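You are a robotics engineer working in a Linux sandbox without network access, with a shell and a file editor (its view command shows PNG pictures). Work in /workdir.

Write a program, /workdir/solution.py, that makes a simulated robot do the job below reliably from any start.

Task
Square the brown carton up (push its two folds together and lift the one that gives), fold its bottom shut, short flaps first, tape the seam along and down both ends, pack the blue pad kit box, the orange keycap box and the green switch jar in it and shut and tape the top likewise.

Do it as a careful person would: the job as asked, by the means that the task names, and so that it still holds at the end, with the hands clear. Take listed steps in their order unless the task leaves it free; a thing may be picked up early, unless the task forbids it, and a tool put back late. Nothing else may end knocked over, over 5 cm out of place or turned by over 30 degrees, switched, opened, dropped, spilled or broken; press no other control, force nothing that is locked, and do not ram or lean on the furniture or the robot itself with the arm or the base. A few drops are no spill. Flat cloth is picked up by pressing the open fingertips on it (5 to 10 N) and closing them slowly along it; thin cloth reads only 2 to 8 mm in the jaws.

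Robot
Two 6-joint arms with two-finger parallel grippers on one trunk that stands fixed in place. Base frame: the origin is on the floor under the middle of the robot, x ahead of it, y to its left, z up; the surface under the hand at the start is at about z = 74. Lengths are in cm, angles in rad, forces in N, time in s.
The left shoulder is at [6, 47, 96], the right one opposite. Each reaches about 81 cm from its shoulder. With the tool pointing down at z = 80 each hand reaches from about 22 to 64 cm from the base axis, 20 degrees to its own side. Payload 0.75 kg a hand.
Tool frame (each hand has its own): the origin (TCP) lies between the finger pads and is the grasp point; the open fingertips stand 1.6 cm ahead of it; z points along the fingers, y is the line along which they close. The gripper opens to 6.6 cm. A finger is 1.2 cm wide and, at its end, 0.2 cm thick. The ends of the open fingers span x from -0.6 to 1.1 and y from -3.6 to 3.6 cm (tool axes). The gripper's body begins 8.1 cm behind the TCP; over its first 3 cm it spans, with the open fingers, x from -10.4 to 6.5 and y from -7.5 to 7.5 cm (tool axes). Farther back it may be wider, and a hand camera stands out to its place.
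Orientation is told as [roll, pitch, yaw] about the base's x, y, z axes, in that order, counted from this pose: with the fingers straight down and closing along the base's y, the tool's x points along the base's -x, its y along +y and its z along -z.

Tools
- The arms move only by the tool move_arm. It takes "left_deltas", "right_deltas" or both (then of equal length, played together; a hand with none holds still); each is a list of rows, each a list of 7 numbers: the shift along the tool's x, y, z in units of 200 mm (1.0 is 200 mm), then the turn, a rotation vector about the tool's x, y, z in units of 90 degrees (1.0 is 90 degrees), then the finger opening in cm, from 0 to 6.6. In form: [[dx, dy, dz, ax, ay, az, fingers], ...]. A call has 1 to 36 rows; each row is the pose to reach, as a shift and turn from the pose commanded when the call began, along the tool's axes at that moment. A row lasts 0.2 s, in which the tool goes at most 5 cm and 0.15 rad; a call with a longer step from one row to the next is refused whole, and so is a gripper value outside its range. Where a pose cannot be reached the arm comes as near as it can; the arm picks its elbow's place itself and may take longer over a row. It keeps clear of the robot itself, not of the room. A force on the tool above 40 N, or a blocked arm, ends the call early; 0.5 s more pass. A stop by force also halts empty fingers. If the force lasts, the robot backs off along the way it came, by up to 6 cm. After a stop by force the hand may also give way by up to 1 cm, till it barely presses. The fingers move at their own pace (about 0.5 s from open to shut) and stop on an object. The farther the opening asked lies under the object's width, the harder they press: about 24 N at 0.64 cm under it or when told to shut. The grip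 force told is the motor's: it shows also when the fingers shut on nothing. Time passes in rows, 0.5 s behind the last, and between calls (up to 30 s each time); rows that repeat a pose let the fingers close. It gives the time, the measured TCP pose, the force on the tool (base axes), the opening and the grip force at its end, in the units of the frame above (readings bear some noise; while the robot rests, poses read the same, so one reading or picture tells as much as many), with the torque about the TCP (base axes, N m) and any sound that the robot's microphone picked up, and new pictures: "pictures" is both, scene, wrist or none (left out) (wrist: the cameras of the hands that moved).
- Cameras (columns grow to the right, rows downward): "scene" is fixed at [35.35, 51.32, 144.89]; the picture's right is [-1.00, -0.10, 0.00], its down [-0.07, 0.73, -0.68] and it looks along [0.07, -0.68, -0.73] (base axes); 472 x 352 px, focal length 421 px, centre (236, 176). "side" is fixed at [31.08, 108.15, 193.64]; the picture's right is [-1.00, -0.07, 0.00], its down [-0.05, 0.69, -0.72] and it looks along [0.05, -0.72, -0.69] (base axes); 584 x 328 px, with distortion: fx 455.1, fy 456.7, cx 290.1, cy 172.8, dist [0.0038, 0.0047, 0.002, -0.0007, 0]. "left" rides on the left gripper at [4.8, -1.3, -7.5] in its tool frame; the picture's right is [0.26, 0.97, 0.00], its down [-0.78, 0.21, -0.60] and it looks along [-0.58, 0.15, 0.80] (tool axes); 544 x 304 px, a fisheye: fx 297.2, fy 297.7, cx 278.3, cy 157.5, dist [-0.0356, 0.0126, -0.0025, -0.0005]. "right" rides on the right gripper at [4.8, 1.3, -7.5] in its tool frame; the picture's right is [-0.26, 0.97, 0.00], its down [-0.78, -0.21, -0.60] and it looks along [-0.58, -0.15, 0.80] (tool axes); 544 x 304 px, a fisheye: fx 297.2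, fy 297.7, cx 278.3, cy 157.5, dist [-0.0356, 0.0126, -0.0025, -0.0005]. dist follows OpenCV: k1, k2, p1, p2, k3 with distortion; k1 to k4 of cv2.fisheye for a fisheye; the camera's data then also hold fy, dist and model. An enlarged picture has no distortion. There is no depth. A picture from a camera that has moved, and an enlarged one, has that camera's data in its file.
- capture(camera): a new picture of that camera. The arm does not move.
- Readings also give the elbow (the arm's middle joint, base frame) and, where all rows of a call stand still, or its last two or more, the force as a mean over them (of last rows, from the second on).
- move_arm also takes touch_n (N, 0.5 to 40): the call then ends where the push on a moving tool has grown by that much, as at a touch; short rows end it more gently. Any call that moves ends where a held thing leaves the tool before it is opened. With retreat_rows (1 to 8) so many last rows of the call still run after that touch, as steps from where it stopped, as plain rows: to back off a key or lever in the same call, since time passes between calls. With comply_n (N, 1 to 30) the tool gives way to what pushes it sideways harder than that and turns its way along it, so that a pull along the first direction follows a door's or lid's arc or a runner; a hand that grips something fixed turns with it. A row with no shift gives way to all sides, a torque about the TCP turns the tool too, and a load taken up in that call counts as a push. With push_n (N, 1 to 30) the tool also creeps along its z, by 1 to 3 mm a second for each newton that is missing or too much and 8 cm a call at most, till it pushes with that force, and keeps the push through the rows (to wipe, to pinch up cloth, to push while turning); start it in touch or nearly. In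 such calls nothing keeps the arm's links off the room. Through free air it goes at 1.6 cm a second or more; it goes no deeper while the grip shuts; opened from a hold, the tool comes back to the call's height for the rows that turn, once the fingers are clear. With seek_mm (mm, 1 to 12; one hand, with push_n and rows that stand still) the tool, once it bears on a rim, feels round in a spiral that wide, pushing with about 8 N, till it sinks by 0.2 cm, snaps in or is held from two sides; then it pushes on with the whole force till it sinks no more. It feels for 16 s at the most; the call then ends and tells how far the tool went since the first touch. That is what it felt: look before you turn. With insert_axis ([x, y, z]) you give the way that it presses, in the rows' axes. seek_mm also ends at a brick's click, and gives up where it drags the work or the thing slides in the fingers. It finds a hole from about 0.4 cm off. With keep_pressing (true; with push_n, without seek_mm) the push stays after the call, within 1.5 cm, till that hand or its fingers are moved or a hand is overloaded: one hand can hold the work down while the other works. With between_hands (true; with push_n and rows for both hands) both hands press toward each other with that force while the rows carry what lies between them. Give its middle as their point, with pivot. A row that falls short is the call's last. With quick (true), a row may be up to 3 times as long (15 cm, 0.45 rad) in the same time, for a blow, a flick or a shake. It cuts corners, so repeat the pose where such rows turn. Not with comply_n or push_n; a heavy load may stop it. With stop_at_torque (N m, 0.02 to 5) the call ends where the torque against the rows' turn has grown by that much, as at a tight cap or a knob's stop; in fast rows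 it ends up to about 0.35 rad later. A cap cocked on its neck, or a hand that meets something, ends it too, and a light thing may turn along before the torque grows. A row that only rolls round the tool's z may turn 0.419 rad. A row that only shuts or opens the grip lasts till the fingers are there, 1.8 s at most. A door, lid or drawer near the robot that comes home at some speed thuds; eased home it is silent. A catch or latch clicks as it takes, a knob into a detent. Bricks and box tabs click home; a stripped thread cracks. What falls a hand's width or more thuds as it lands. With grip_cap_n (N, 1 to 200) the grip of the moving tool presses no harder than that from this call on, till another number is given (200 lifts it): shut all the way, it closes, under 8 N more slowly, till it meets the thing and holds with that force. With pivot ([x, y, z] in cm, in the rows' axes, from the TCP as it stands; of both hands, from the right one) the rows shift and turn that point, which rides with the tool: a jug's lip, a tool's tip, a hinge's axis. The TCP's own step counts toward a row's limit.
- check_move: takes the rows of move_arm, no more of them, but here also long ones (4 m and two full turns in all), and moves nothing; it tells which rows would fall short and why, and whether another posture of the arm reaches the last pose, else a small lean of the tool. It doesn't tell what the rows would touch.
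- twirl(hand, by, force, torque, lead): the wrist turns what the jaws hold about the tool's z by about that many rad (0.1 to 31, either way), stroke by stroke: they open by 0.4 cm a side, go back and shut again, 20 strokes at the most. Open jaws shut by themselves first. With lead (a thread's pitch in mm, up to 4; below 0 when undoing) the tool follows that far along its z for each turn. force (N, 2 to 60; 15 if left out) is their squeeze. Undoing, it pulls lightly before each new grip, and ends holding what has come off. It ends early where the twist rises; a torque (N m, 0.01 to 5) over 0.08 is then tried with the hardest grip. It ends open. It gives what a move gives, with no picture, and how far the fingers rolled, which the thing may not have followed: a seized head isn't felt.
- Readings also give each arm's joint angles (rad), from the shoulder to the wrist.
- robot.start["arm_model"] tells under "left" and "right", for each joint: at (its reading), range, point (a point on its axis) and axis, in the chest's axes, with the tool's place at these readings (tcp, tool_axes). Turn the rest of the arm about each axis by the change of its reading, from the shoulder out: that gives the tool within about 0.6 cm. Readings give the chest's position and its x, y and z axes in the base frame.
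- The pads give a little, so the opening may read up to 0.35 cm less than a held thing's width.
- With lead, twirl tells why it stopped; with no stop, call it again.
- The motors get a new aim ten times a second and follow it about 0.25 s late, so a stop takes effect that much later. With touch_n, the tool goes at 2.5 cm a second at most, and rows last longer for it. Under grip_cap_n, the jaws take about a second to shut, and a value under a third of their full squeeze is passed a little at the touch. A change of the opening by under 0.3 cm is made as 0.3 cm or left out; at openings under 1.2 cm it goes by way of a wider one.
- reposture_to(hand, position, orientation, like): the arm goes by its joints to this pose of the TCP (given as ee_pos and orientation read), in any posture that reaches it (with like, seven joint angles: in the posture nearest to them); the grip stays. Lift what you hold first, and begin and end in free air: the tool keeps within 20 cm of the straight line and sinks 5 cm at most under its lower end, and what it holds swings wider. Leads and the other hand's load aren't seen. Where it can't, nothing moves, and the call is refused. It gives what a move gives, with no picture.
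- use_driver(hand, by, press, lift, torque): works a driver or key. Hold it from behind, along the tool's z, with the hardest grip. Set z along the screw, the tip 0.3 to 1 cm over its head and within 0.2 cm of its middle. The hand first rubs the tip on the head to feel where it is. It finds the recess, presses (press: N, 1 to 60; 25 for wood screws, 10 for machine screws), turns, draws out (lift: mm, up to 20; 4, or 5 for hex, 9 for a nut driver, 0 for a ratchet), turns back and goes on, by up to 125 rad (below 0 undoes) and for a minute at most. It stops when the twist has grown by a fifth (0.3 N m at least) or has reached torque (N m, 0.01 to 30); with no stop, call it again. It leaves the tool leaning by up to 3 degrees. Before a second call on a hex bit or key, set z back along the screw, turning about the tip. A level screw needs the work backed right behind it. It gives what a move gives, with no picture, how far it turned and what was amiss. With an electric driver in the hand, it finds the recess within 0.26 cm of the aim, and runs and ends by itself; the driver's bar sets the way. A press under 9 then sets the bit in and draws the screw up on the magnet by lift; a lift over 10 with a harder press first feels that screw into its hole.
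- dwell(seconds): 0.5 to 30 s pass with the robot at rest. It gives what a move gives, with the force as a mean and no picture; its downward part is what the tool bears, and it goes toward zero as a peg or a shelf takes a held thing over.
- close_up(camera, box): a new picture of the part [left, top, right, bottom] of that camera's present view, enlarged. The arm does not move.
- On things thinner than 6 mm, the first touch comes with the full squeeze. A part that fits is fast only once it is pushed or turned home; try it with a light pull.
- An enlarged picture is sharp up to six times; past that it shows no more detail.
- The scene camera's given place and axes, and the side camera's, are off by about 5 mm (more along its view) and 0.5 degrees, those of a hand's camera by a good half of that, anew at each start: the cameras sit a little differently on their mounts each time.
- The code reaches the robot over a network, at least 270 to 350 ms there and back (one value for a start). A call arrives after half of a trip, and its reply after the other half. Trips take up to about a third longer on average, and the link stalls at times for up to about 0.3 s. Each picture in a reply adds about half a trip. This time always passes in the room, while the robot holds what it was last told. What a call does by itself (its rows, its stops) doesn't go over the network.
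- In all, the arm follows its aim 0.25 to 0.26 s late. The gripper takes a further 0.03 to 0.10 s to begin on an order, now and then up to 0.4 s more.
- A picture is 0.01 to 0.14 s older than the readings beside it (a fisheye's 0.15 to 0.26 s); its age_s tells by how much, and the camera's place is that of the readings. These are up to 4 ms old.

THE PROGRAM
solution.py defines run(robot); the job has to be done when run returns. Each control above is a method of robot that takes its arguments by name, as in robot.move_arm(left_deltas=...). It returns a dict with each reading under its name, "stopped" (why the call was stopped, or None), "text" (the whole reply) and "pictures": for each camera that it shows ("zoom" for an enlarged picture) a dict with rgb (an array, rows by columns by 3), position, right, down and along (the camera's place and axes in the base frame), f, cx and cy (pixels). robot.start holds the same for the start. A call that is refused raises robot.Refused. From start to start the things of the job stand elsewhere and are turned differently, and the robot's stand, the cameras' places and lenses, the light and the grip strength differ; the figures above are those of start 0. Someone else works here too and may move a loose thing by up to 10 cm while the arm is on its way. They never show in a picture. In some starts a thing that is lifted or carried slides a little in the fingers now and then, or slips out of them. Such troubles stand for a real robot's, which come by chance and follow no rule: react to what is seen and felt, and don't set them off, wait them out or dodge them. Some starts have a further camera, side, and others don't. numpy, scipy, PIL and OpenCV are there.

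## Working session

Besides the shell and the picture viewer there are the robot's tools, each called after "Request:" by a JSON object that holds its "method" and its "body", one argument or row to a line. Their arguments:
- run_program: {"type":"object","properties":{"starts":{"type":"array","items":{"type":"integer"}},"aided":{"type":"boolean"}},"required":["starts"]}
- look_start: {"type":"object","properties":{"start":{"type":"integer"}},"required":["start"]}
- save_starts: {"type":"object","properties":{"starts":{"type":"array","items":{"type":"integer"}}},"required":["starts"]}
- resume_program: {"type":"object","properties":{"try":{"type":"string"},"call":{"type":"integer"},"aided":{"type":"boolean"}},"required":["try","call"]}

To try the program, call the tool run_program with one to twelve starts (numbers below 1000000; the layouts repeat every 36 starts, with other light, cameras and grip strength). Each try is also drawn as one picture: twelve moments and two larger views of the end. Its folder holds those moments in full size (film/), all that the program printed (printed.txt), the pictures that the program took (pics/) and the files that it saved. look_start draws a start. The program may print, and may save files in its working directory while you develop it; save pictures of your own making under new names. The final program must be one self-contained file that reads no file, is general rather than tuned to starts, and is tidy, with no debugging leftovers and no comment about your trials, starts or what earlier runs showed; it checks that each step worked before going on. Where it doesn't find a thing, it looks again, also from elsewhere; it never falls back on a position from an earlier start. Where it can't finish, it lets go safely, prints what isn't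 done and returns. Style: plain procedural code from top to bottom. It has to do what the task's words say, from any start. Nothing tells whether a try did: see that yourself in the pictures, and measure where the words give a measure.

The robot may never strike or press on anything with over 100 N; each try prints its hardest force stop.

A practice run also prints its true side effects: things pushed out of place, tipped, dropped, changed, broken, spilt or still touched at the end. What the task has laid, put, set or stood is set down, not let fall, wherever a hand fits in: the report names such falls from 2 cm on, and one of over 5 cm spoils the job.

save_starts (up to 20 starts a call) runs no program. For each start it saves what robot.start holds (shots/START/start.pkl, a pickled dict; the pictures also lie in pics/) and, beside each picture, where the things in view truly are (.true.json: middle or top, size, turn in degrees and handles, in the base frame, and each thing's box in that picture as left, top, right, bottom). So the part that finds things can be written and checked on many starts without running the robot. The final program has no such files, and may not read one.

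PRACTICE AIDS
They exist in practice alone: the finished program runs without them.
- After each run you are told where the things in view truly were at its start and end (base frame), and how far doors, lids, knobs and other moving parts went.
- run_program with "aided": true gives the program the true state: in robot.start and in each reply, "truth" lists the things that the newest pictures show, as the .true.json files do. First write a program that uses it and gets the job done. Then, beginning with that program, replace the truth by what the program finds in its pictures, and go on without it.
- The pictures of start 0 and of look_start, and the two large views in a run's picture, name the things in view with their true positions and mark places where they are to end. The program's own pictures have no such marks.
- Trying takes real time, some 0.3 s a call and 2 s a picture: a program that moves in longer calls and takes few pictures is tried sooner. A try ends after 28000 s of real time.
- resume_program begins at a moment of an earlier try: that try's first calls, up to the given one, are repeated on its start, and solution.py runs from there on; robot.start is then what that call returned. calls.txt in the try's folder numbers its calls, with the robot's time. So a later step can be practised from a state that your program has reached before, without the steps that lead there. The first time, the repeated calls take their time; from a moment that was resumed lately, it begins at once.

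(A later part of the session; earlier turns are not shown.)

```bash
cd /workdir; cmp solution.py /tmp/final_119.py && echo same; wc -l solution.py; python3 - <<'E'
import ast,builtins,re
src=open('/workdir/solution.py').read()
t=ast.parse(src)
defs={n.name for n in t.body if isinstance(n,(ast.FunctionDef,ast.ClassDef))}
glob=set()
for n in t.body:
    if isinstance(n,ast.Assign):
        for x in n.targets:
            for y in ast.walk(x):
                if isinstance(y,ast.Name): glob.add(y.id)
    if isinstance(n,(ast.Import,ast.ImportFrom)):
        for a in n.names: glob.add((a.asname or a.name).split('.')[0])
loads=[n.id for n in ast.walk(t) if isinstance(n,ast.Name) and isinstance(n.ctx,ast.Load)]
print('unused',[d for d in defs|glob if d not in loads])
for f in t.body:
    if isinstance(f,ast.FunctionDef):
        loc=set()
        for n in ast.walk(f):
            if isinstance(n,ast.Name) and isinstance(n.ctx,(ast.Store,ast.Del)): loc.add(n.id)
            if isinstance(n,ast.arg): loc.add(n.arg)
            if isinstance(n,ast.FunctionDef): loc.add(n.name)
            if isinstance(n,ast.ExceptHandler) and n.name: loc.add(n.name)
        for n in ast.walk(f):
            if isinstance(n,ast.Name) and isinstance(n.ctx,ast.Load) and n.id not in loc|defs|glob and not hasattr(builtins,n.id):
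                print('undefined',f.name,n.id)
E
```

```text
same
2024 solution.py
unused ['run']
```

Request:
{"method": "run_program", "body": {
  "starts": [262,263,264,265,267,268,269,272,273,274,275,276]
}}

```text
start 262: the program ran to its end; ended at 2104 s after 1147 calls; force stops 0; side effects: none; picture: runs/119_start262/film.png
truly, at the start (base frame, cm): brown carton middle [46.0, -11.9, 74.2], turned -116.0 degrees; blue pad kit box middle [32.7, 10.2, 75.9], turned -163.0 degrees; brown carton inside top [42.0, -9.9, 81.8], turned -116.0 degrees; orange keycap box middle [46.0, 21.6, 75.3], turned -170.0 degrees; green switch jar middle [51.9, 11.8, 76.2], turned -124.0 degrees; brown carton back bottom flap middle [31.5, -21.5, 75.1], turned to 0.0 degrees (shut 90.0, open 0.0); brown carton front bottom flap middle [38.1, -8.0, 74.2], turned to 0.0 degrees (shut 90.0, open 0.0); brown carton back wall middle [39.4, -25.4, 75.1], turned to 178.0 degrees (shut 90.0, open 0.0); brown carton left bottom flap middle [40.0, -5.0, 74.8], turned to 0.0 degrees (shut 90.0, open 0.0); brown carton left wall middle [47.6, -8.8, 74.8], turned to 2.0 degrees (shut 90.0, open 0.0); brown carton right bottom flap middle [30.3, -24.8, 74.4], turned to -0.0 degrees (shut 90.0, open 0.0); brown carton right wall middle [37.9, -28.5, 74.4], turned to 2.0 degrees (shut 90.0, open 0.0); brown carton back top flap middle [47.4, -29.3, 75.1], turned to 0.0 degrees (shut 90.0, open 0.0); brown carton front top flap middle [54.0, -15.8, 74.2], turned to 0.0 degrees (shut 90.0, open 0.0); brown carton left top flap middle [55.2, -12.5, 74.8], turned to 0.0 degrees (shut 90.0, open 0.0); brown carton right top flap middle [45.5, -32.3, 74.4], turned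 to -0.0 degrees (shut 90.0, open 0.0)
truly, at the end (base frame, cm): brown carton middle [36.8, 5.3, 79.2], turned -12.0 degrees; blue pad kit box middle [40.7, -3.9, 76.6], turned -103.0 degrees; brown carton inside top [35.1, -2.2, 74.8], turned -12.0 degrees; orange keycap box middle [28.3, -1.7, 76.0], turned -102.0 degrees; green switch jar middle [34.4, -1.2, 76.6], turned -84.0 degrees; brown carton front top flap middle [36.0, 1.5, 84.3], turned to 90.3 degrees (shut 90.0, open 0.0); brown carton back top flap middle [34.1, -6.0, 84.3], turned to 90.3 degrees (shut 90.0, open 0.0); brown carton left top flap middle [27.8, -0.7, 83.9], turned to 90.0 degrees (shut 90.0, open 0.0); brown carton back wall middle [33.3, -9.7, 79.2], turned to 89.4 degrees (shut 90.0, open 0.0); brown carton left wall middle [24.1, 0.2, 79.2], turned to 90.6 degrees (shut 90.0, open 0.0); brown carton right top flap middle [42.3, -3.8, 83.9], turned to 90.0 degrees (shut 90.0, open 0.0); red tape gun middle [44.3, -52.9, 76.9], turned -24.0 degrees; brown carton front bottom flap middle [36.0, 1.5, 74.2], turned to 90.0 degrees (shut 90.0, open 0.0); brown carton left bottom flap middle [27.8, -0.7, 74.5], turned to 89.7 degrees (shut 90.0, open 0.0); brown carton back bottom flap middle [34.1, -6.0, 74.2], turned to 90.0 degrees (shut 90.0, open 0.0); brown carton right wall middle [46.0, -4.6, 79.2], turned to 90.6 degrees (shut 90.0, open 0.0)
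truly, parts that move: brown carton back bottom flap turns from 90 (shut) to 0 (open) degrees: 0 at the start, -3.6 to 90.3 on the way, 90 at the end; brown carton front bottom flap turns from 90 (shut) to 0 (open) degrees: 0 at the start, -4.2 to 90.3 on the way, 90 at the end; brown carton back wall turns from 90 (shut) to 0 (open) degrees: 178 at the start, 45 to 178 on the way, 89.4 at the end; brown carton left bottom flap turns from 90 (shut) to 0 (open) degrees: 0 at the start, 0 to 143.2 on the way, 89.7 at the end; brown carton left wall turns from 90 (shut) to 0 (open) degrees: 2 at the start, 2 to 135 on the way, 90.6 at the end; brown carton right bottom flap turns from 90 (shut) to 0 (open) degrees: -0 at the start, -0 to 150.7 on the way, 89.7 at the end; brown carton right wall turns from 90 (shut) to 0 (open) degrees: 2 at the start, 2 to 135 on the way, 90.6 at the end; brown carton back top flap turns from 90 (shut) to 0 (open) degrees: 0 at the start, -60.8 to 90.3 on the way, 90.3 at the end
The carton is packed, shut and taped.

start 263: the program ran to its end; ended at 1415 s after 819 calls; force stops 0; side effects: none; picture: runs/119_start263/film.png
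truly, at the start (base frame, cm): brown carton middle [40.8, -8.8, 74.2], turned -103.0 degrees; blue pad kit box middle [26.4, 14.6, 75.9], turned -97.0 degrees; brown carton inside top [36.5, -7.8, 81.8], turned -103.0 degrees; orange keycap box middle [36.5, 20.3, 75.3], turned -96.0 degrees; green switch jar middle [49.9, 14.7, 76.2], turned -107.0 degrees; brown carton back bottom flap middle [28.8, -21.5, 75.1], turned to 0.0 degrees (shut 90.0, open 0.0); brown carton front bottom flap middle [32.1, -6.9, 74.2], turned to 0.0 degrees (shut 90.0, open 0.0); brown carton back wall middle [37.5, -23.5, 75.1], turned to 178.0 degrees (shut 90.0, open 0.0); brown carton left bottom flap middle [33.3, -3.5, 74.8], turned to 0.0 degrees (shut 90.0, open 0.0); brown carton left wall middle [41.6, -5.4, 74.8], turned to 2.0 degrees (shut 90.0, open 0.0); brown carton right bottom flap middle [28.4, -25.0, 74.4], turned to -0.0 degrees (shut 90.0, open 0.0); brown carton right wall middle [36.7, -26.9, 74.4], turned to 2.0 degrees (shut 90.0, open 0.0); brown carton back top flap middle [46.2, -25.4, 75.1], turned to 0.0 degrees (shut 90.0, open 0.0); brown carton front top flap middle [49.5, -10.8, 74.2], turned to 0.0 degrees (shut 90.0, open 0.0); brown carton left top flap middle [49.9, -7.3, 74.8], turned to 0.0 degrees (shut 90.0, open 0.0); brown carton right top flap middle [45.0, -28.8, 74.4], turned to -0.0 degrees (shut 90.0, open 0.0)
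truly, at the end (base frame, cm): brown carton middle [33.7, -10.7, 79.2], turned 170.0 degrees; blue pad kit box middle [28.4, -1.7, 76.6], turned -98.0 degrees; brown carton inside top [35.0, -3.2, 74.8], turned 170.0 degrees; orange keycap box middle [41.1, -4.1, 76.0], turned -94.0 degrees; green switch jar middle [35.0, -5.1, 76.6], turned -175.0 degrees; brown carton front top flap middle [33.3, -12.9, 87.5], turned to -34.4 degrees (shut 90.0, open 0.0); brown carton back top flap middle [36.1, 6.7, 87.4], turned to -35.1 degrees (shut 90.0, open 0.0); brown carton right top flap middle [27.4, -1.7, 84.6], turned to 79.6 degrees (shut 90.0, open 0.0); brown carton back wall middle [35.7, 4.5, 79.2], turned to 92.4 degrees (shut 90.0, open 0.0); green plug middle [38.4, 43.5, 74.5], turned -90.0 degrees; green cable middle [28.8, 48.5, 74.3]; brown carton right wall middle [23.7, -1.2, 79.2], turned to 87.6 degrees (shut 90.0, open 0.0); brown carton left top flap middle [42.0, -4.5, 84.3], turned to 83.6 degrees (shut 90.0, open 0.0); red tape gun middle [49.2, -49.1, 76.9], turned -9.0 degrees; brown carton back bottom flap middle [35.1, 0.7, 74.2], turned to 90.0 degrees (shut 90.0, open 0.0); brown carton front bottom flap middle [34.3, -7.0, 74.2], turned to 90.0 degrees (shut 90.0, open 0.0)
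truly, parts that move: brown carton back bottom flap turns from 90 (shut) to 0 (open) degrees: 0 at the start, -2.6 to 90.3 on the way, 90 at the end; brown carton front bottom flap turns from 90 (shut) to 0 (open) degrees: 0 at the start, -2.2 to 90.3 on the way, 90 at the end; brown carton back wall turns from 90 (shut) to 0 (open) degrees: 178 at the start, 45 to 178 on the way, 92.4 at the end; brown carton left bottom flap turns from 90 (shut) to 0 (open) degrees: 0 at the start, 0 to 152.3 on the way, 89.7 at the end; brown carton left wall turns from 90 (shut) to 0 (open) degrees: 2 at the start, 2 to 135 on the way, 87.6 at the end; brown carton right bottom flap turns from 90 (shut) to 0 (open) degrees: -0 at the start, -0 to 152.5 on the way, 89.7 at the end; brown carton right wall turns from 90 (shut) to 0 (open) degrees: 2 at the start, 2 to 135 on the way, 87.6 at the end; brown carton back top flap turns from 90 (shut) to 0 (open) degrees: 0 at the start, -68.7 to 1.3 on the way, -35.1 at the end
Not done: the short top flaps are not folded, and the steps after that are not done

start 264: the program ran to its end; ended at 2075 s after 1146 calls; force stops 0; side effects: none; picture: runs/119_start264/film.png
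truly, at the start (base frame, cm): brown carton middle [43.1, -11.8, 74.2], turned -73.0 degrees; blue pad kit box middle [31.2, 10.4, 75.9], turned -75.0 degrees; brown carton inside top [38.8, -13.1, 81.8], turned -73.0 degrees; orange keycap box middle [42.0, 14.3, 75.3], turned -89.0 degrees; green switch jar middle [55.4, 6.4, 76.2], turned -58.0 degrees; brown carton back bottom flap middle [38.9, -28.7, 75.1], turned to 0.0 degrees (shut 90.0, open 0.0); brown carton front bottom flap middle [34.6, -14.4, 74.2], turned to 0.0 degrees (shut 90.0, open 0.0); brown carton left bottom flap middle [34.0, -10.9, 74.8], turned to 0.0 degrees (shut 90.0, open 0.0); brown carton back wall middle [47.4, -26.2, 75.1], turned to 178.0 degrees (shut 90.0, open 0.0); brown carton right bottom flap middle [40.3, -32.0, 74.4], turned to -0.0 degrees (shut 90.0, open 0.0); brown carton left wall middle [42.1, -8.5, 74.8], turned to 2.0 degrees (shut 90.0, open 0.0); brown carton right wall middle [48.4, -29.6, 74.4], turned to 2.0 degrees (shut 90.0, open 0.0); brown carton back top flap middle [55.9, -23.6, 75.1], turned to 0.0 degrees (shut 90.0, open 0.0); brown carton front top flap middle [51.6, -9.3, 74.2], turned to 0.0 degrees (shut 90.0, open 0.0); brown carton left top flap middle [50.2, -6.0, 74.8], turned to 0.0 degrees (shut 90.0, open 0.0); brown carton right top flap middle [56.5, -27.1, 74.4], turned to -0.0 degrees (shut 90.0, open 0.0)
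truly, at the end (base frame, cm): brown carton middle [37.7, 4.8, 79.2], turned -15.0 degrees; blue pad kit box middle [41.6, -5.0, 76.6], turned 78.0 degrees; brown carton inside top [35.7, -2.6, 74.8], turned -15.0 degrees; orange keycap box middle [30.1, -1.3, 76.0], turned 73.0 degrees; green switch jar middle [35.7, -0.8, 76.6], turned 67.0 degrees; brown carton front top flap middle [36.7, 1.1, 84.3], turned to 90.3 degrees (shut 90.0, open 0.0); brown carton left top flap middle [28.7, -0.6, 83.9], turned to 90.0 degrees (shut 90.0, open 0.0); brown carton back top flap middle [34.8, -6.4, 84.3], turned to 90.3 degrees (shut 90.0, open 0.0); brown carton back wall middle [33.8, -10.0, 79.2], turned to 90.9 degrees (shut 90.0, open 0.0); green plug middle [43.4, 38.5, 74.5], turned -90.0 degrees; brown carton left wall middle [25.0, 0.4, 79.2], turned to 89.1 degrees (shut 90.0, open 0.0); brown carton right top flap middle [42.9, -4.6, 83.9], turned to 90.0 degrees (shut 90.0, open 0.0); brown carton left bottom flap middle [28.7, -0.6, 74.5], turned to 89.7 degrees (shut 90.0, open 0.0); red tape gun middle [48.0, -53.1, 76.9], turned 14.0 degrees; brown carton front bottom flap middle [36.7, 1.1, 74.2], turned to 90.0 degrees (shut 90.0, open 0.0); brown carton back bottom flap middle [34.8, -6.4, 74.2], turned to 90.0 degrees (shut 90.0, open 0.0)
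truly, parts that move: brown carton back bottom flap turns from 90 (shut) to 0 (open) degrees: 0 at the start, -4.8 to 90.5 on the way, 90 at the end; brown carton front bottom flap turns from 90 (shut) to 0 (open) degrees: 0 at the start, -5.3 to 90.5 on the way, 90 at the end; brown carton left bottom flap turns from 90 (shut) to 0 (open) degrees: 0 at the start, 0 to 152.5 on the way, 89.7 at the end; brown carton back wall turns from 90 (shut) to 0 (open) degrees: 178 at the start, 45 to 178 on the way, 90.9 at the end; brown carton right bottom flap turns from 90 (shut) to 0 (open) degrees: -0 at the start, -0 to 148 on the way, 89.7 at the end; brown carton left wall turns from 90 (shut) to 0 (open) degrees: 2 at the start, 2 to 135 on the way, 89.1 at the end; brown carton right wall turns from 90 (shut) to 0 (open) degrees: 2 at the start, 2 to 135 on the way, 89.1 at the end; brown carton back top flap turns from 90 (shut) to 0 (open) degrees: 0 at the start, -75 to 90.3 on the way, 90.3 at the end
The carton is packed, shut and taped.

start 265: the program ran to its end; ended at 2058 s after 1097 calls; force stops 0; side effects: none; picture: runs/119_start265/film.png
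truly, at the start (base frame, cm): brown carton middle [46.0, -19.8, 74.2], turned -83.0 degrees; blue pad kit box middle [36.2, 16.8, 75.9], turned 95.0 degrees; brown carton inside top [41.6, -20.3, 81.8], turned -83.0 degrees; orange keycap box middle [44.4, 10.9, 75.3], turned -86.0 degrees; green switch jar middle [51.8, 7.1, 76.2], turned -95.0 degrees; brown carton front bottom flap middle [37.2, -20.8, 74.2], turned to 0.0 degrees (shut 90.0, open 0.0); brown carton left bottom flap middle [37.2, -17.2, 74.8], turned to 0.0 degrees (shut 90.0, open 0.0); brown carton left wall middle [45.6, -16.3, 74.8], turned to 2.0 degrees (shut 90.0, open 0.0); brown carton back bottom flap middle [38.9, -35.7, 75.1], turned to 0.0 degrees (shut 90.0, open 0.0); brown carton back wall middle [47.8, -34.7, 75.1], turned to 178.0 degrees (shut 90.0, open 0.0); brown carton right bottom flap middle [39.7, -39.1, 74.4], turned to -0.0 degrees (shut 90.0, open 0.0); brown carton right wall middle [48.2, -38.2, 74.4], turned to 2.0 degrees (shut 90.0, open 0.0); brown carton left top flap middle [54.1, -15.3, 74.8], turned to 0.0 degrees (shut 90.0, open 0.0); brown carton front top flap middle [54.9, -18.7, 74.2], turned to 0.0 degrees (shut 90.0, open 0.0); brown carton back top flap middle [56.6, -33.6, 75.1], turned to 0.0 degrees (shut 90.0, open 0.0); leaflet middle [70.6, -13.0, 87.3], turned -91.0 degrees
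truly, at the end (base frame, cm): brown carton middle [37.5, 5.0, 79.2], turned -12.0 degrees; blue pad kit box middle [42.9, -4.0, 76.6], turned -103.0 degrees; brown carton inside top [36.0, -2.5, 74.8], turned -12.0 degrees; orange keycap box middle [30.3, -1.6, 76.0], turned 80.0 degrees; green switch jar middle [36.3, -0.5, 76.6], turned 31.0 degrees; brown carton front top flap middle [36.8, 1.3, 84.3], turned to 90.3 degrees (shut 90.0, open 0.0); brown carton back top flap middle [35.6, -6.4, 84.3], turned to 90.3 degrees (shut 90.0, open 0.0); brown carton left top flap middle [29.0, -1.0, 83.9], turned to 90.0 degrees (shut 90.0, open 0.0); brown carton back wall middle [34.9, -10.1, 79.2], turned to 91.8 degrees (shut 90.0, open 0.0); green cable middle [33.8, 43.5, 74.3]; brown carton left wall middle [25.2, -0.3, 79.2], turned to 88.2 degrees (shut 90.0, open 0.0); brown carton front bottom flap middle [36.8, 1.3, 74.2], turned to 90.0 degrees (shut 90.0, open 0.0); brown carton left bottom flap middle [29.0, -1.0, 74.5], turned to 89.7 degrees (shut 90.0, open 0.0); brown carton back bottom flap middle [35.6, -6.4, 74.2], turned to 90.0 degrees (shut 90.0, open 0.0)
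truly, parts that move: brown carton front bottom flap turns from 90 (shut) to 0 (open) degrees: 0 at the start, -5.4 to 90.3 on the way, 90 at the end; brown carton left bottom flap turns from 90 (shut) to 0 (open) degrees: 0 at the start, 0 to 152.4 on the way, 89.7 at the end; brown carton left wall turns from 90 (shut) to 0 (open) degrees: 2 at the start, 2 to 135 on the way, 88.2 at the end; brown carton back bottom flap turns from 90 (shut) to 0 (open) degrees: 0 at the start, -5.4 to 90.3 on the way, 90 at the end; brown carton back wall turns from 90 (shut) to 0 (open) degrees: 178 at the start, 45 to 178 on the way, 91.8 at the end; brown carton right bottom flap turns from 90 (shut) to 0 (open) degrees: -0 at the start, -0 to 151.5 on the way, 89.9 at the end; brown carton right wall turns from 90 (shut) to 0 (open) degrees: 2 at the start, 2 to 135 on the way, 88.2 at the end; brown carton left top flap turns from 90 (shut) to 0 (open) degrees: 0 at the start, -1.7 to 149.1 on the way, 90 at the end
The carton is packed, shut and taped.

start 267: the program ran to its end; ended at 2095 s after 1215 calls; force stops 0; side effects: none; picture: runs/119_start267/film.png
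truly, at the start (base frame, cm): brown carton middle [40.2, -7.3, 74.2], turned -99.0 degrees; blue pad kit box middle [30.3, 13.4, 75.9], turned -7.0 degrees; brown carton inside top [35.8, -6.6, 81.8], turned -99.0 degrees; orange keycap box middle [45.1, 15.6, 75.3], turned -55.0 degrees; green switch jar middle [56.1, 13.6, 76.2], turned -89.0 degrees; brown carton back bottom flap middle [29.0, -20.6, 75.1], turned to 0.0 degrees (shut 90.0, open 0.0); brown carton front bottom flap middle [31.5, -5.8, 74.2], turned to 0.0 degrees (shut 90.0, open 0.0); brown carton back wall middle [37.8, -22.1, 75.1], turned to 178.0 degrees (shut 90.0, open 0.0); brown carton left bottom flap middle [32.4, -2.4, 74.8], turned to 0.0 degrees (shut 90.0, open 0.0); brown carton left wall middle [40.8, -3.8, 74.8], turned to 2.0 degrees (shut 90.0, open 0.0); brown carton back top flap middle [46.6, -23.5, 75.1], turned to 0.0 degrees (shut 90.0, open 0.0); brown carton front top flap middle [49.0, -8.7, 74.2], turned to 0.0 degrees (shut 90.0, open 0.0); brown carton left top flap middle [49.2, -5.2, 74.8], turned to 0.0 degrees (shut 90.0, open 0.0); green plug middle [43.4, 43.5, 74.5], turned -90.0 degrees; green cable middle [33.8, 48.5, 74.3]; second keyboard half middle [54.8, 48.7, 76.1], turned -90.0 degrees
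truly, at the end (base frame, cm): brown carton middle [37.3, 4.6, 79.2], turned -13.0 degrees; blue pad kit box middle [41.6, -4.7, 76.6], turned 78.0 degrees; brown carton inside top [35.6, -2.9, 74.8], turned -13.0 degrees; orange keycap box middle [29.1, -2.4, 76.0], turned 76.0 degrees; green switch jar middle [35.4, -1.7, 76.6], turned 22.0 degrees; brown carton front top flap middle [36.4, 0.9, 84.3], turned to 90.2 degrees (shut 90.0, open 0.0); brown carton back top flap middle [34.5, -6.6, 84.3], turned to 90.1 degrees (shut 90.0, open 0.0); brown carton left top flap middle [28.3, -1.3, 83.9], turned to 89.9 degrees (shut 90.0, open 0.0); brown carton back wall middle [33.6, -10.3, 79.2], turned to 89.1 degrees (shut 90.0, open 0.0); brown carton left wall middle [24.5, -0.4, 79.2], turned to 90.9 degrees (shut 90.0, open 0.0); green cable middle [33.8, 48.5, 74.3]; green plug middle [43.4, 43.5, 74.5], turned -90.0 degrees; brown carton right top flap middle [42.7, -4.4, 83.9], turned to 89.9 degrees (shut 90.0, open 0.0); brown carton front bottom flap middle [36.4, 0.9, 74.2], turned to 90.0 degrees (shut 90.0, open 0.0); brown carton left bottom flap middle [28.3, -1.3, 74.5], turned to 89.7 degrees (shut 90.0, open 0.0); brown carton back bottom flap middle [34.5, -6.6, 74.2], turned to 90.0 degrees (shut 90.0, open 0.0)
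truly, parts that move: brown carton back bottom flap turns from 90 (shut) to 0 (open) degrees: 0 at the start, -7.7 to 90.3 on the way, 90 at the end; brown carton front bottom flap turns from 90 (shut) to 0 (open) degrees: 0 at the start, -8.7 to 90.3 on the way, 90 at the end; brown carton back wall turns from 90 (shut) to 0 (open) degrees: 178 at the start, 45 to 178 on the way, 89.1 at the end; brown carton left bottom flap turns from 90 (shut) to 0 (open) degrees: 0 at the start, 0 to 149.2 on the way, 89.7 at the end; brown carton left wall turns from 90 (shut) to 0 (open) degrees: 2 at the start, 2 to 135 on the way, 90.9 at the end; brown carton back top flap turns from 90 (shut) to 0 (open) degrees: 0 at the start, -75.7 to 90.3 on the way, 90.1 at the end; brown carton front top flap turns from 90 (shut) to 0 (open) degrees: 0 at the start, -68.5 to 90.3 on the way, 90.2 at the end; brown carton left top flap turns from 90 (shut) to 0 (open) degrees: 0 at the start, -1.5 to 142.8 on the way, 89.9 at the end
Not done: the tape gun is not found, and the steps after that are not done

start 268: the program ran to its end; ended at 1954 s after 1116 calls; force stops 0; side effects: none; picture: runs/119_start268/film.png
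truly, at the start (base frame, cm): brown carton middle [41.9, -14.7, 74.2], turned -100.0 degrees; blue pad kit box middle [34.0, 6.0, 75.9], turned 0.0 degrees; brown carton inside top [37.5, -13.9, 81.8], turned -100.0 degrees; orange keycap box middle [42.2, 17.7, 75.3], turned 165.0 degrees; green switch jar middle [54.5, 9.0, 76.2], turned -102.0 degrees; brown carton back wall middle [39.4, -29.4, 75.1], turned to 178.0 degrees (shut 90.0, open 0.0); brown carton back bottom flap middle [30.6, -28.0, 75.1], turned to 0.0 degrees (shut 90.0, open 0.0); brown carton right wall middle [38.8, -32.9, 74.4], turned to 2.0 degrees (shut 90.0, open 0.0); brown carton back top flap middle [48.2, -30.9, 75.1], turned to 0.0 degrees (shut 90.0, open 0.0); brown carton left wall middle [42.5, -11.2, 74.8], turned to 2.0 degrees (shut 90.0, open 0.0); brown carton front bottom flap middle [33.2, -13.2, 74.2], turned to 0.0 degrees (shut 90.0, open 0.0); brown carton right bottom flap middle [30.4, -31.5, 74.4], turned to -0.0 degrees (shut 90.0, open 0.0); brown carton front top flap middle [50.7, -16.2, 74.2], turned to 0.0 degrees (shut 90.0, open 0.0); brown carton left bottom flap middle [34.1, -9.8, 74.8], turned to 0.0 degrees (shut 90.0, open 0.0); brown carton right top flap middle [47.2, -34.3, 74.4], turned to -0.0 degrees (shut 90.0, open 0.0); brown carton left top flap middle [50.9, -12.6, 74.8], turned to 0.0 degrees (shut 90.0, open 0.0)
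truly, at the end (base frame, cm): brown carton middle [37.9, 5.1, 79.2], turned -10.0 degrees; blue pad kit box middle [43.3, -2.7, 76.6], turned 79.0 degrees; brown carton inside top [36.6, -2.4, 74.8], turned -10.0 degrees; orange keycap box middle [30.5, -1.6, 76.0], turned -99.0 degrees; green switch jar middle [36.4, 0.3, 76.6], turned 28.0 degrees; brown carton front top flap middle [37.2, 1.4, 84.3], turned to 90.3 degrees (shut 90.0, open 0.0); brown carton left top flap middle [29.3, -1.1, 83.9], turned to 90.0 degrees (shut 90.0, open 0.0); brown carton back top flap middle [35.9, -6.2, 84.3], turned to 90.3 degrees (shut 90.0, open 0.0); green cable middle [33.8, 43.5, 74.3]; brown carton back wall middle [35.3, -10.0, 79.2], turned to 90.2 degrees (shut 90.0, open 0.0); green plug middle [43.4, 38.5, 74.5], turned -90.0 degrees; brown carton left wall middle [25.6, -0.5, 79.2], turned to 89.8 degrees (shut 90.0, open 0.0); brown carton right top flap middle [43.8, -3.7, 83.9], turned to 90.0 degrees (shut 90.0, open 0.0); green plug middle [43.4, 48.5, 74.5], turned -90.0 degrees; brown carton front bottom flap middle [37.2, 1.4, 74.2], turned to 90.0 degrees (shut 90.0, open 0.0); brown carton left bottom flap middle [29.3, -1.1, 74.5], turned to 89.7 degrees (shut 90.0, open 0.0)
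truly, parts that move: brown carton back wall turns from 90 (shut) to 0 (open) degrees: 178 at the start, 45 to 178 on the way, 90.2 at the end; brown carton back bottom flap turns from 90 (shut) to 0 (open) degrees: 0 at the start, -5.4 to 90.3 on the way, 90 at the end; brown carton right wall turns from 90 (shut) to 0 (open) degrees: 2 at the start, 2 to 135 on the way, 89.8 at the end; brown carton back top flap turns from 90 (shut) to 0 (open) degrees: 0 at the start, -68.8 to 90.3 on the way, 90.3 at the end; brown carton left wall turns from 90 (shut) to 0 (open) degrees: 2 at the start, 2 to 135 on the way, 89.8 at the end; brown carton front bottom flap turns from 90 (shut) to 0 (open) degrees: 0 at the start, -6.1 to 90.3 on the way, 90 at the end; brown carton right bottom flap turns from 90 (shut) to 0 (open) degrees: -0 at the start, -0 to 152.4 on the way, 89.9 at the end; brown carton front top flap turns from 90 (shut) to 0 (open) degrees: 0 at the start, -63.4 to 90.3 on the way, 90.3 at the end
The carton is packed, shut and taped.

start 269: the program ran to its end; ended at 2129 s after 1180 calls; force stops 0; side effects: none; picture: runs/119_start269/film.png
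truly, at the start (base frame, cm): brown carton middle [42.3, -9.0, 74.2], turned -90.0 degrees; blue pad kit box middle [33.9, 12.7, 75.9], turned 105.0 degrees; brown carton inside top [37.8, -9.0, 81.8], turned -90.0 degrees; orange keycap box middle [46.3, 13.1, 75.3], turned 72.0 degrees; green switch jar middle [55.3, 14.0, 76.2], turned -90.0 degrees; brown carton back bottom flap middle [33.4, -24.0, 75.1], turned to 0.0 degrees (shut 90.0, open 0.0); brown carton back wall middle [42.3, -24.0, 75.1], turned to 178.0 degrees (shut 90.0, open 0.0); brown carton left bottom flap middle [33.8, -5.5, 74.8], turned to 0.0 degrees (shut 90.0, open 0.0); brown carton front bottom flap middle [33.4, -9.0, 74.2], turned to 0.0 degrees (shut 90.0, open 0.0); brown carton left wall middle [42.3, -5.5, 74.8], turned to 2.0 degrees (shut 90.0, open 0.0); brown carton back top flap middle [51.2, -24.0, 75.1], turned to 0.0 degrees (shut 90.0, open 0.0); brown carton front top flap middle [51.2, -9.0, 74.2], turned to 0.0 degrees (shut 90.0, open 0.0); brown carton left top flap middle [50.8, -5.5, 74.8], turned to 0.0 degrees (shut 90.0, open 0.0); red tape gun middle [44.3, -47.0, 76.9], turned -10.0 degrees; leaflet middle [73.3, -15.0, 87.3], turned -90.0 degrees; green plug middle [43.4, 43.5, 74.5], turned -90.0 degrees
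truly, at the end (base frame, cm): brown carton middle [38.9, 4.9, 79.2], turned -19.0 degrees; blue pad kit box middle [42.9, -3.6, 76.6], turned -106.0 degrees; brown carton inside top [36.4, -2.3, 74.8], turned -19.0 degrees; orange keycap box middle [30.4, 0.1, 76.0], turned -108.0 degrees; green switch jar middle [36.6, 0.2, 76.6], turned 12.0 degrees; brown carton left top flap middle [29.4, 0.0, 83.9], turned to 90.0 degrees (shut 90.0, open 0.0); brown carton front top flap middle [37.7, 1.3, 84.3], turned to 90.3 degrees (shut 90.0, open 0.0); brown carton back top flap middle [35.2, -6.0, 84.3], turned to 90.1 degrees (shut 90.0, open 0.0); brown carton back wall middle [33.9, -9.6, 79.2], turned to 89.9 degrees (shut 90.0, open 0.0); brown carton left wall middle [25.8, 1.2, 79.2], turned to 90.1 degrees (shut 90.0, open 0.0); brown carton right top flap middle [43.4, -4.7, 83.9], turned to 90.0 degrees (shut 90.0, open 0.0); red tape gun middle [44.7, -49.0, 76.9], turned -21.0 degrees; brown carton left bottom flap middle [29.4, 0.0, 74.5], turned to 89.7 degrees (shut 90.0, open 0.0); brown carton front bottom flap middle [37.7, 1.3, 74.2], turned to 90.0 degrees (shut 90.0, open 0.0)
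truly, parts that move: brown carton back bottom flap turns from 90 (shut) to 0 (open) degrees: 0 at the start, -8 to 90.3 on the way, 90 at the end; brown carton back wall turns from 90 (shut) to 0 (open) degrees: 178 at the start, 52.3 to 178 on the way, 89.9 at the end; brown carton left bottom flap turns from 90 (shut) to 0 (open) degrees: 0 at the start, 0 to 148.4 on the way, 89.7 at the end; brown carton front bottom flap turns from 90 (shut) to 0 (open) degrees: 0 at the start, -8.8 to 90.3 on the way, 90 at the end; brown carton left wall turns from 90 (shut) to 0 (open) degrees: 2 at the start, 2 to 127.7 on the way, 90.1 at the end; brown carton back top flap turns from 90 (shut) to 0 (open) degrees: 0 at the start, -57 to 90.2 on the way, 90.1 at the end; brown carton front top flap turns from 90 (shut) to 0 (open) degrees: 0 at the start, -60.2 to 90.3 on the way, 90.3 at the end; brown carton left top flap turns from 90 (shut) to 0 (open) degrees: 0 at the start, -2.6 to 138.5 on the way, 90 at the end
The carton is packed, shut and taped.

start 272: the program ran to its end; ended at 2037 s after 1158 calls; force stops 0; side effects: none; picture: runs/119_start272/film.png
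truly, at the start (base frame, cm): brown carton middle [41.7, -5.1, 74.2], turned -76.0 degrees; blue pad kit box middle [27.2, 22.3, 75.9], turned 168.0 degrees; brown carton inside top [37.4, -6.3, 81.8], turned -76.0 degrees; orange keycap box middle [39.0, 18.1, 75.3], turned -86.0 degrees; green switch jar middle [50.9, 13.6, 76.2], turned -76.0 degrees; brown carton front bottom flap middle [33.1, -7.4, 74.2], turned to 0.0 degrees (shut 90.0, open 0.0); brown carton left bottom flap middle [32.6, -3.9, 74.8], turned to 0.0 degrees (shut 90.0, open 0.0); brown carton back bottom flap middle [36.9, -21.9, 75.1], turned to 0.0 degrees (shut 90.0, open 0.0); brown carton left wall middle [40.8, -1.7, 74.8], turned to 2.0 degrees (shut 90.0, open 0.0); brown carton left top flap middle [49.1, 0.4, 74.8], turned to 0.0 degrees (shut 90.0, open 0.0); brown carton back wall middle [45.5, -19.7, 75.1], turned to 178.0 degrees (shut 90.0, open 0.0); green plug middle [38.4, 43.5, 74.5], turned -90.0 degrees; brown carton front top flap middle [50.3, -2.9, 74.2], turned to 0.0 degrees (shut 90.0, open 0.0); brown carton back top flap middle [54.1, -17.4, 75.1], turned to 0.0 degrees (shut 90.0, open 0.0); green cable middle [28.8, 48.5, 74.3]; second keyboard half middle [49.8, 48.7, 76.1], turned -90.0 degrees
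truly, at the end (base frame, cm): brown carton middle [37.3, 4.2, 79.2], turned -10.0 degrees; blue pad kit box middle [42.0, -4.4, 76.6], turned -101.0 degrees; brown carton inside top [35.9, -3.3, 74.8], turned -10.0 degrees; orange keycap box middle [29.5, -2.5, 76.0], turned 79.0 degrees; green switch jar middle [36.0, -1.3, 76.6], turned 50.0 degrees; brown carton back top flap middle [35.1, -7.1, 84.3], turned to 90.3 degrees (shut 90.0, open 0.0); brown carton front top flap middle [36.6, 0.5, 84.3], turned to 90.3 degrees (shut 90.0, open 0.0); brown carton left top flap middle [28.6, -2.0, 83.9], turned to 90.0 degrees (shut 90.0, open 0.0); brown carton back wall middle [34.4, -10.9, 79.2], turned to 89.6 degrees (shut 90.0, open 0.0); green plug middle [38.4, 43.5, 74.5], turned -90.0 degrees; green cable middle [28.8, 48.5, 74.3]; brown carton left wall middle [24.8, -1.3, 79.2], turned to 90.4 degrees (shut 90.0, open 0.0); brown carton right top flap middle [43.1, -4.6, 83.9], turned to 90.0 degrees (shut 90.0, open 0.0); brown carton front bottom flap middle [36.6, 0.5, 74.2], turned to 90.0 degrees (shut 90.0, open 0.0); brown carton back bottom flap middle [35.1, -7.1, 74.2], turned to 90.0 degrees (shut 90.0, open 0.0); red tape gun middle [50.2, -50.4, 76.9], turned 2.0 degrees
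truly, parts that move: brown carton front bottom flap turns from 90 (shut) to 0 (open) degrees: 0 at the start, -8.3 to 90.3 on the way, 90 at the end; brown carton left bottom flap turns from 90 (shut) to 0 (open) degrees: 0 at the start, 0 to 149.5 on the way, 89.7 at the end; brown carton back bottom flap turns from 90 (shut) to 0 (open) degrees: 0 at the start, -6.9 to 90.3 on the way, 90 at the end; brown carton left wall turns from 90 (shut) to 0 (open) degrees: 2 at the start, 2 to 135 on the way, 90.4 at the end; brown carton left top flap turns from 90 (shut) to 0 (open) degrees: 0 at the start, -0.6 to 137.1 on the way, 90 at the end; brown carton back wall turns from 90 (shut) to 0 (open) degrees: 178 at the start, 45 to 178 on the way, 89.6 at the end; brown carton front top flap turns from 90 (shut) to 0 (open) degrees: 0 at the start, -61.5 to 90.3 on the way, 90.3 at the end; brown carton back top flap turns from 90 (shut) to 0 (open) degrees: 0 at the start, -65.8 to 90.3 on the way, 90.3 at the end
The carton is packed, shut and taped.

start 273: the program ran to its end; ended at 2223 s after 1255 calls; force stops 0; side effects: none; picture: runs/119_start273/film.png
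truly, at the start (base frame, cm): brown carton middle [32.3, -5.3, 74.2], turned -89.0 degrees; blue pad kit box middle [26.2, 12.6, 75.9], turned 170.0 degrees; brown carton inside top [27.8, -5.4, 81.8], turned -89.0 degrees; orange keycap box middle [40.6, 23.0, 75.3], turned -61.0 degrees; green switch jar middle [50.3, 14.0, 76.2], turned -90.0 degrees; brown carton left wall middle [32.2, -1.8, 74.8], turned to 2.0 degrees (shut 90.0, open 0.0); brown carton back wall middle [32.5, -20.3, 75.1], turned to 178.0 degrees (shut 90.0, open 0.0); brown carton front top flap middle [41.1, -5.2, 74.2], turned to 0.0 degrees (shut 90.0, open 0.0); brown carton left top flap middle [40.7, -1.7, 74.8], turned to 0.0 degrees (shut 90.0, open 0.0); brown carton back top flap middle [41.3, -20.2, 75.1], turned to 0.0 degrees (shut 90.0, open 0.0); brown carton left bottom flap middle [23.7, -1.9, 74.8], turned to 0.0 degrees (shut 90.0, open 0.0); brown carton front bottom flap middle [23.4, -5.5, 74.2], turned to 0.0 degrees (shut 90.0, open 0.0); brown carton back bottom flap middle [23.6, -20.4, 75.1], turned to 0.0 degrees (shut 90.0, open 0.0); brown carton right wall middle [32.5, -23.9, 74.4], turned to 2.0 degrees (shut 90.0, open 0.0); brown carton right top flap middle [41.0, -23.7, 74.4], turned to -0.0 degrees (shut 90.0, open 0.0); brown carton right bottom flap middle [24.0, -24.0, 74.4], turned to -0.0 degrees (shut 90.0, open 0.0)
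truly, at the end (base frame, cm): brown carton middle [37.9, 5.1, 79.2], turned -14.0 degrees; blue pad kit box middle [42.3, -3.7, 76.6], turned 76.0 degrees; brown carton inside top [36.1, -2.3, 74.8], turned -14.0 degrees; orange keycap box middle [30.2, -0.2, 76.0], turned 75.0 degrees; green switch jar middle [36.4, 0.1, 76.6], turned 34.0 degrees; brown carton front top flap middle [37.0, 1.4, 84.3], turned to 90.3 degrees (shut 90.0, open 0.0); brown carton left top flap middle [28.9, -0.6, 83.9], turned to 90.0 degrees (shut 90.0, open 0.0); brown carton back top flap middle [35.2, -6.1, 84.3], turned to 90.3 degrees (shut 90.0, open 0.0); brown carton back wall middle [34.2, -9.8, 79.2], turned to 90.2 degrees (shut 90.0, open 0.0); red tape gun middle [39.4, -48.1, 76.9], turned -19.0 degrees; green plug middle [38.4, 43.5, 74.5], turned -90.0 degrees; brown carton left wall middle [25.2, 0.3, 79.2], turned to 89.8 degrees (shut 90.0, open 0.0); green cable middle [28.8, 48.5, 74.3]; brown carton right top flap middle [43.2, -4.1, 83.9], turned to 90.0 degrees (shut 90.0, open 0.0); brown carton left bottom flap middle [28.9, -0.6, 74.5], turned to 89.7 degrees (shut 90.0, open 0.0); brown carton front bottom flap middle [37.0, 1.4, 74.2], turned to 90.0 degrees (shut 90.0, open 0.0)
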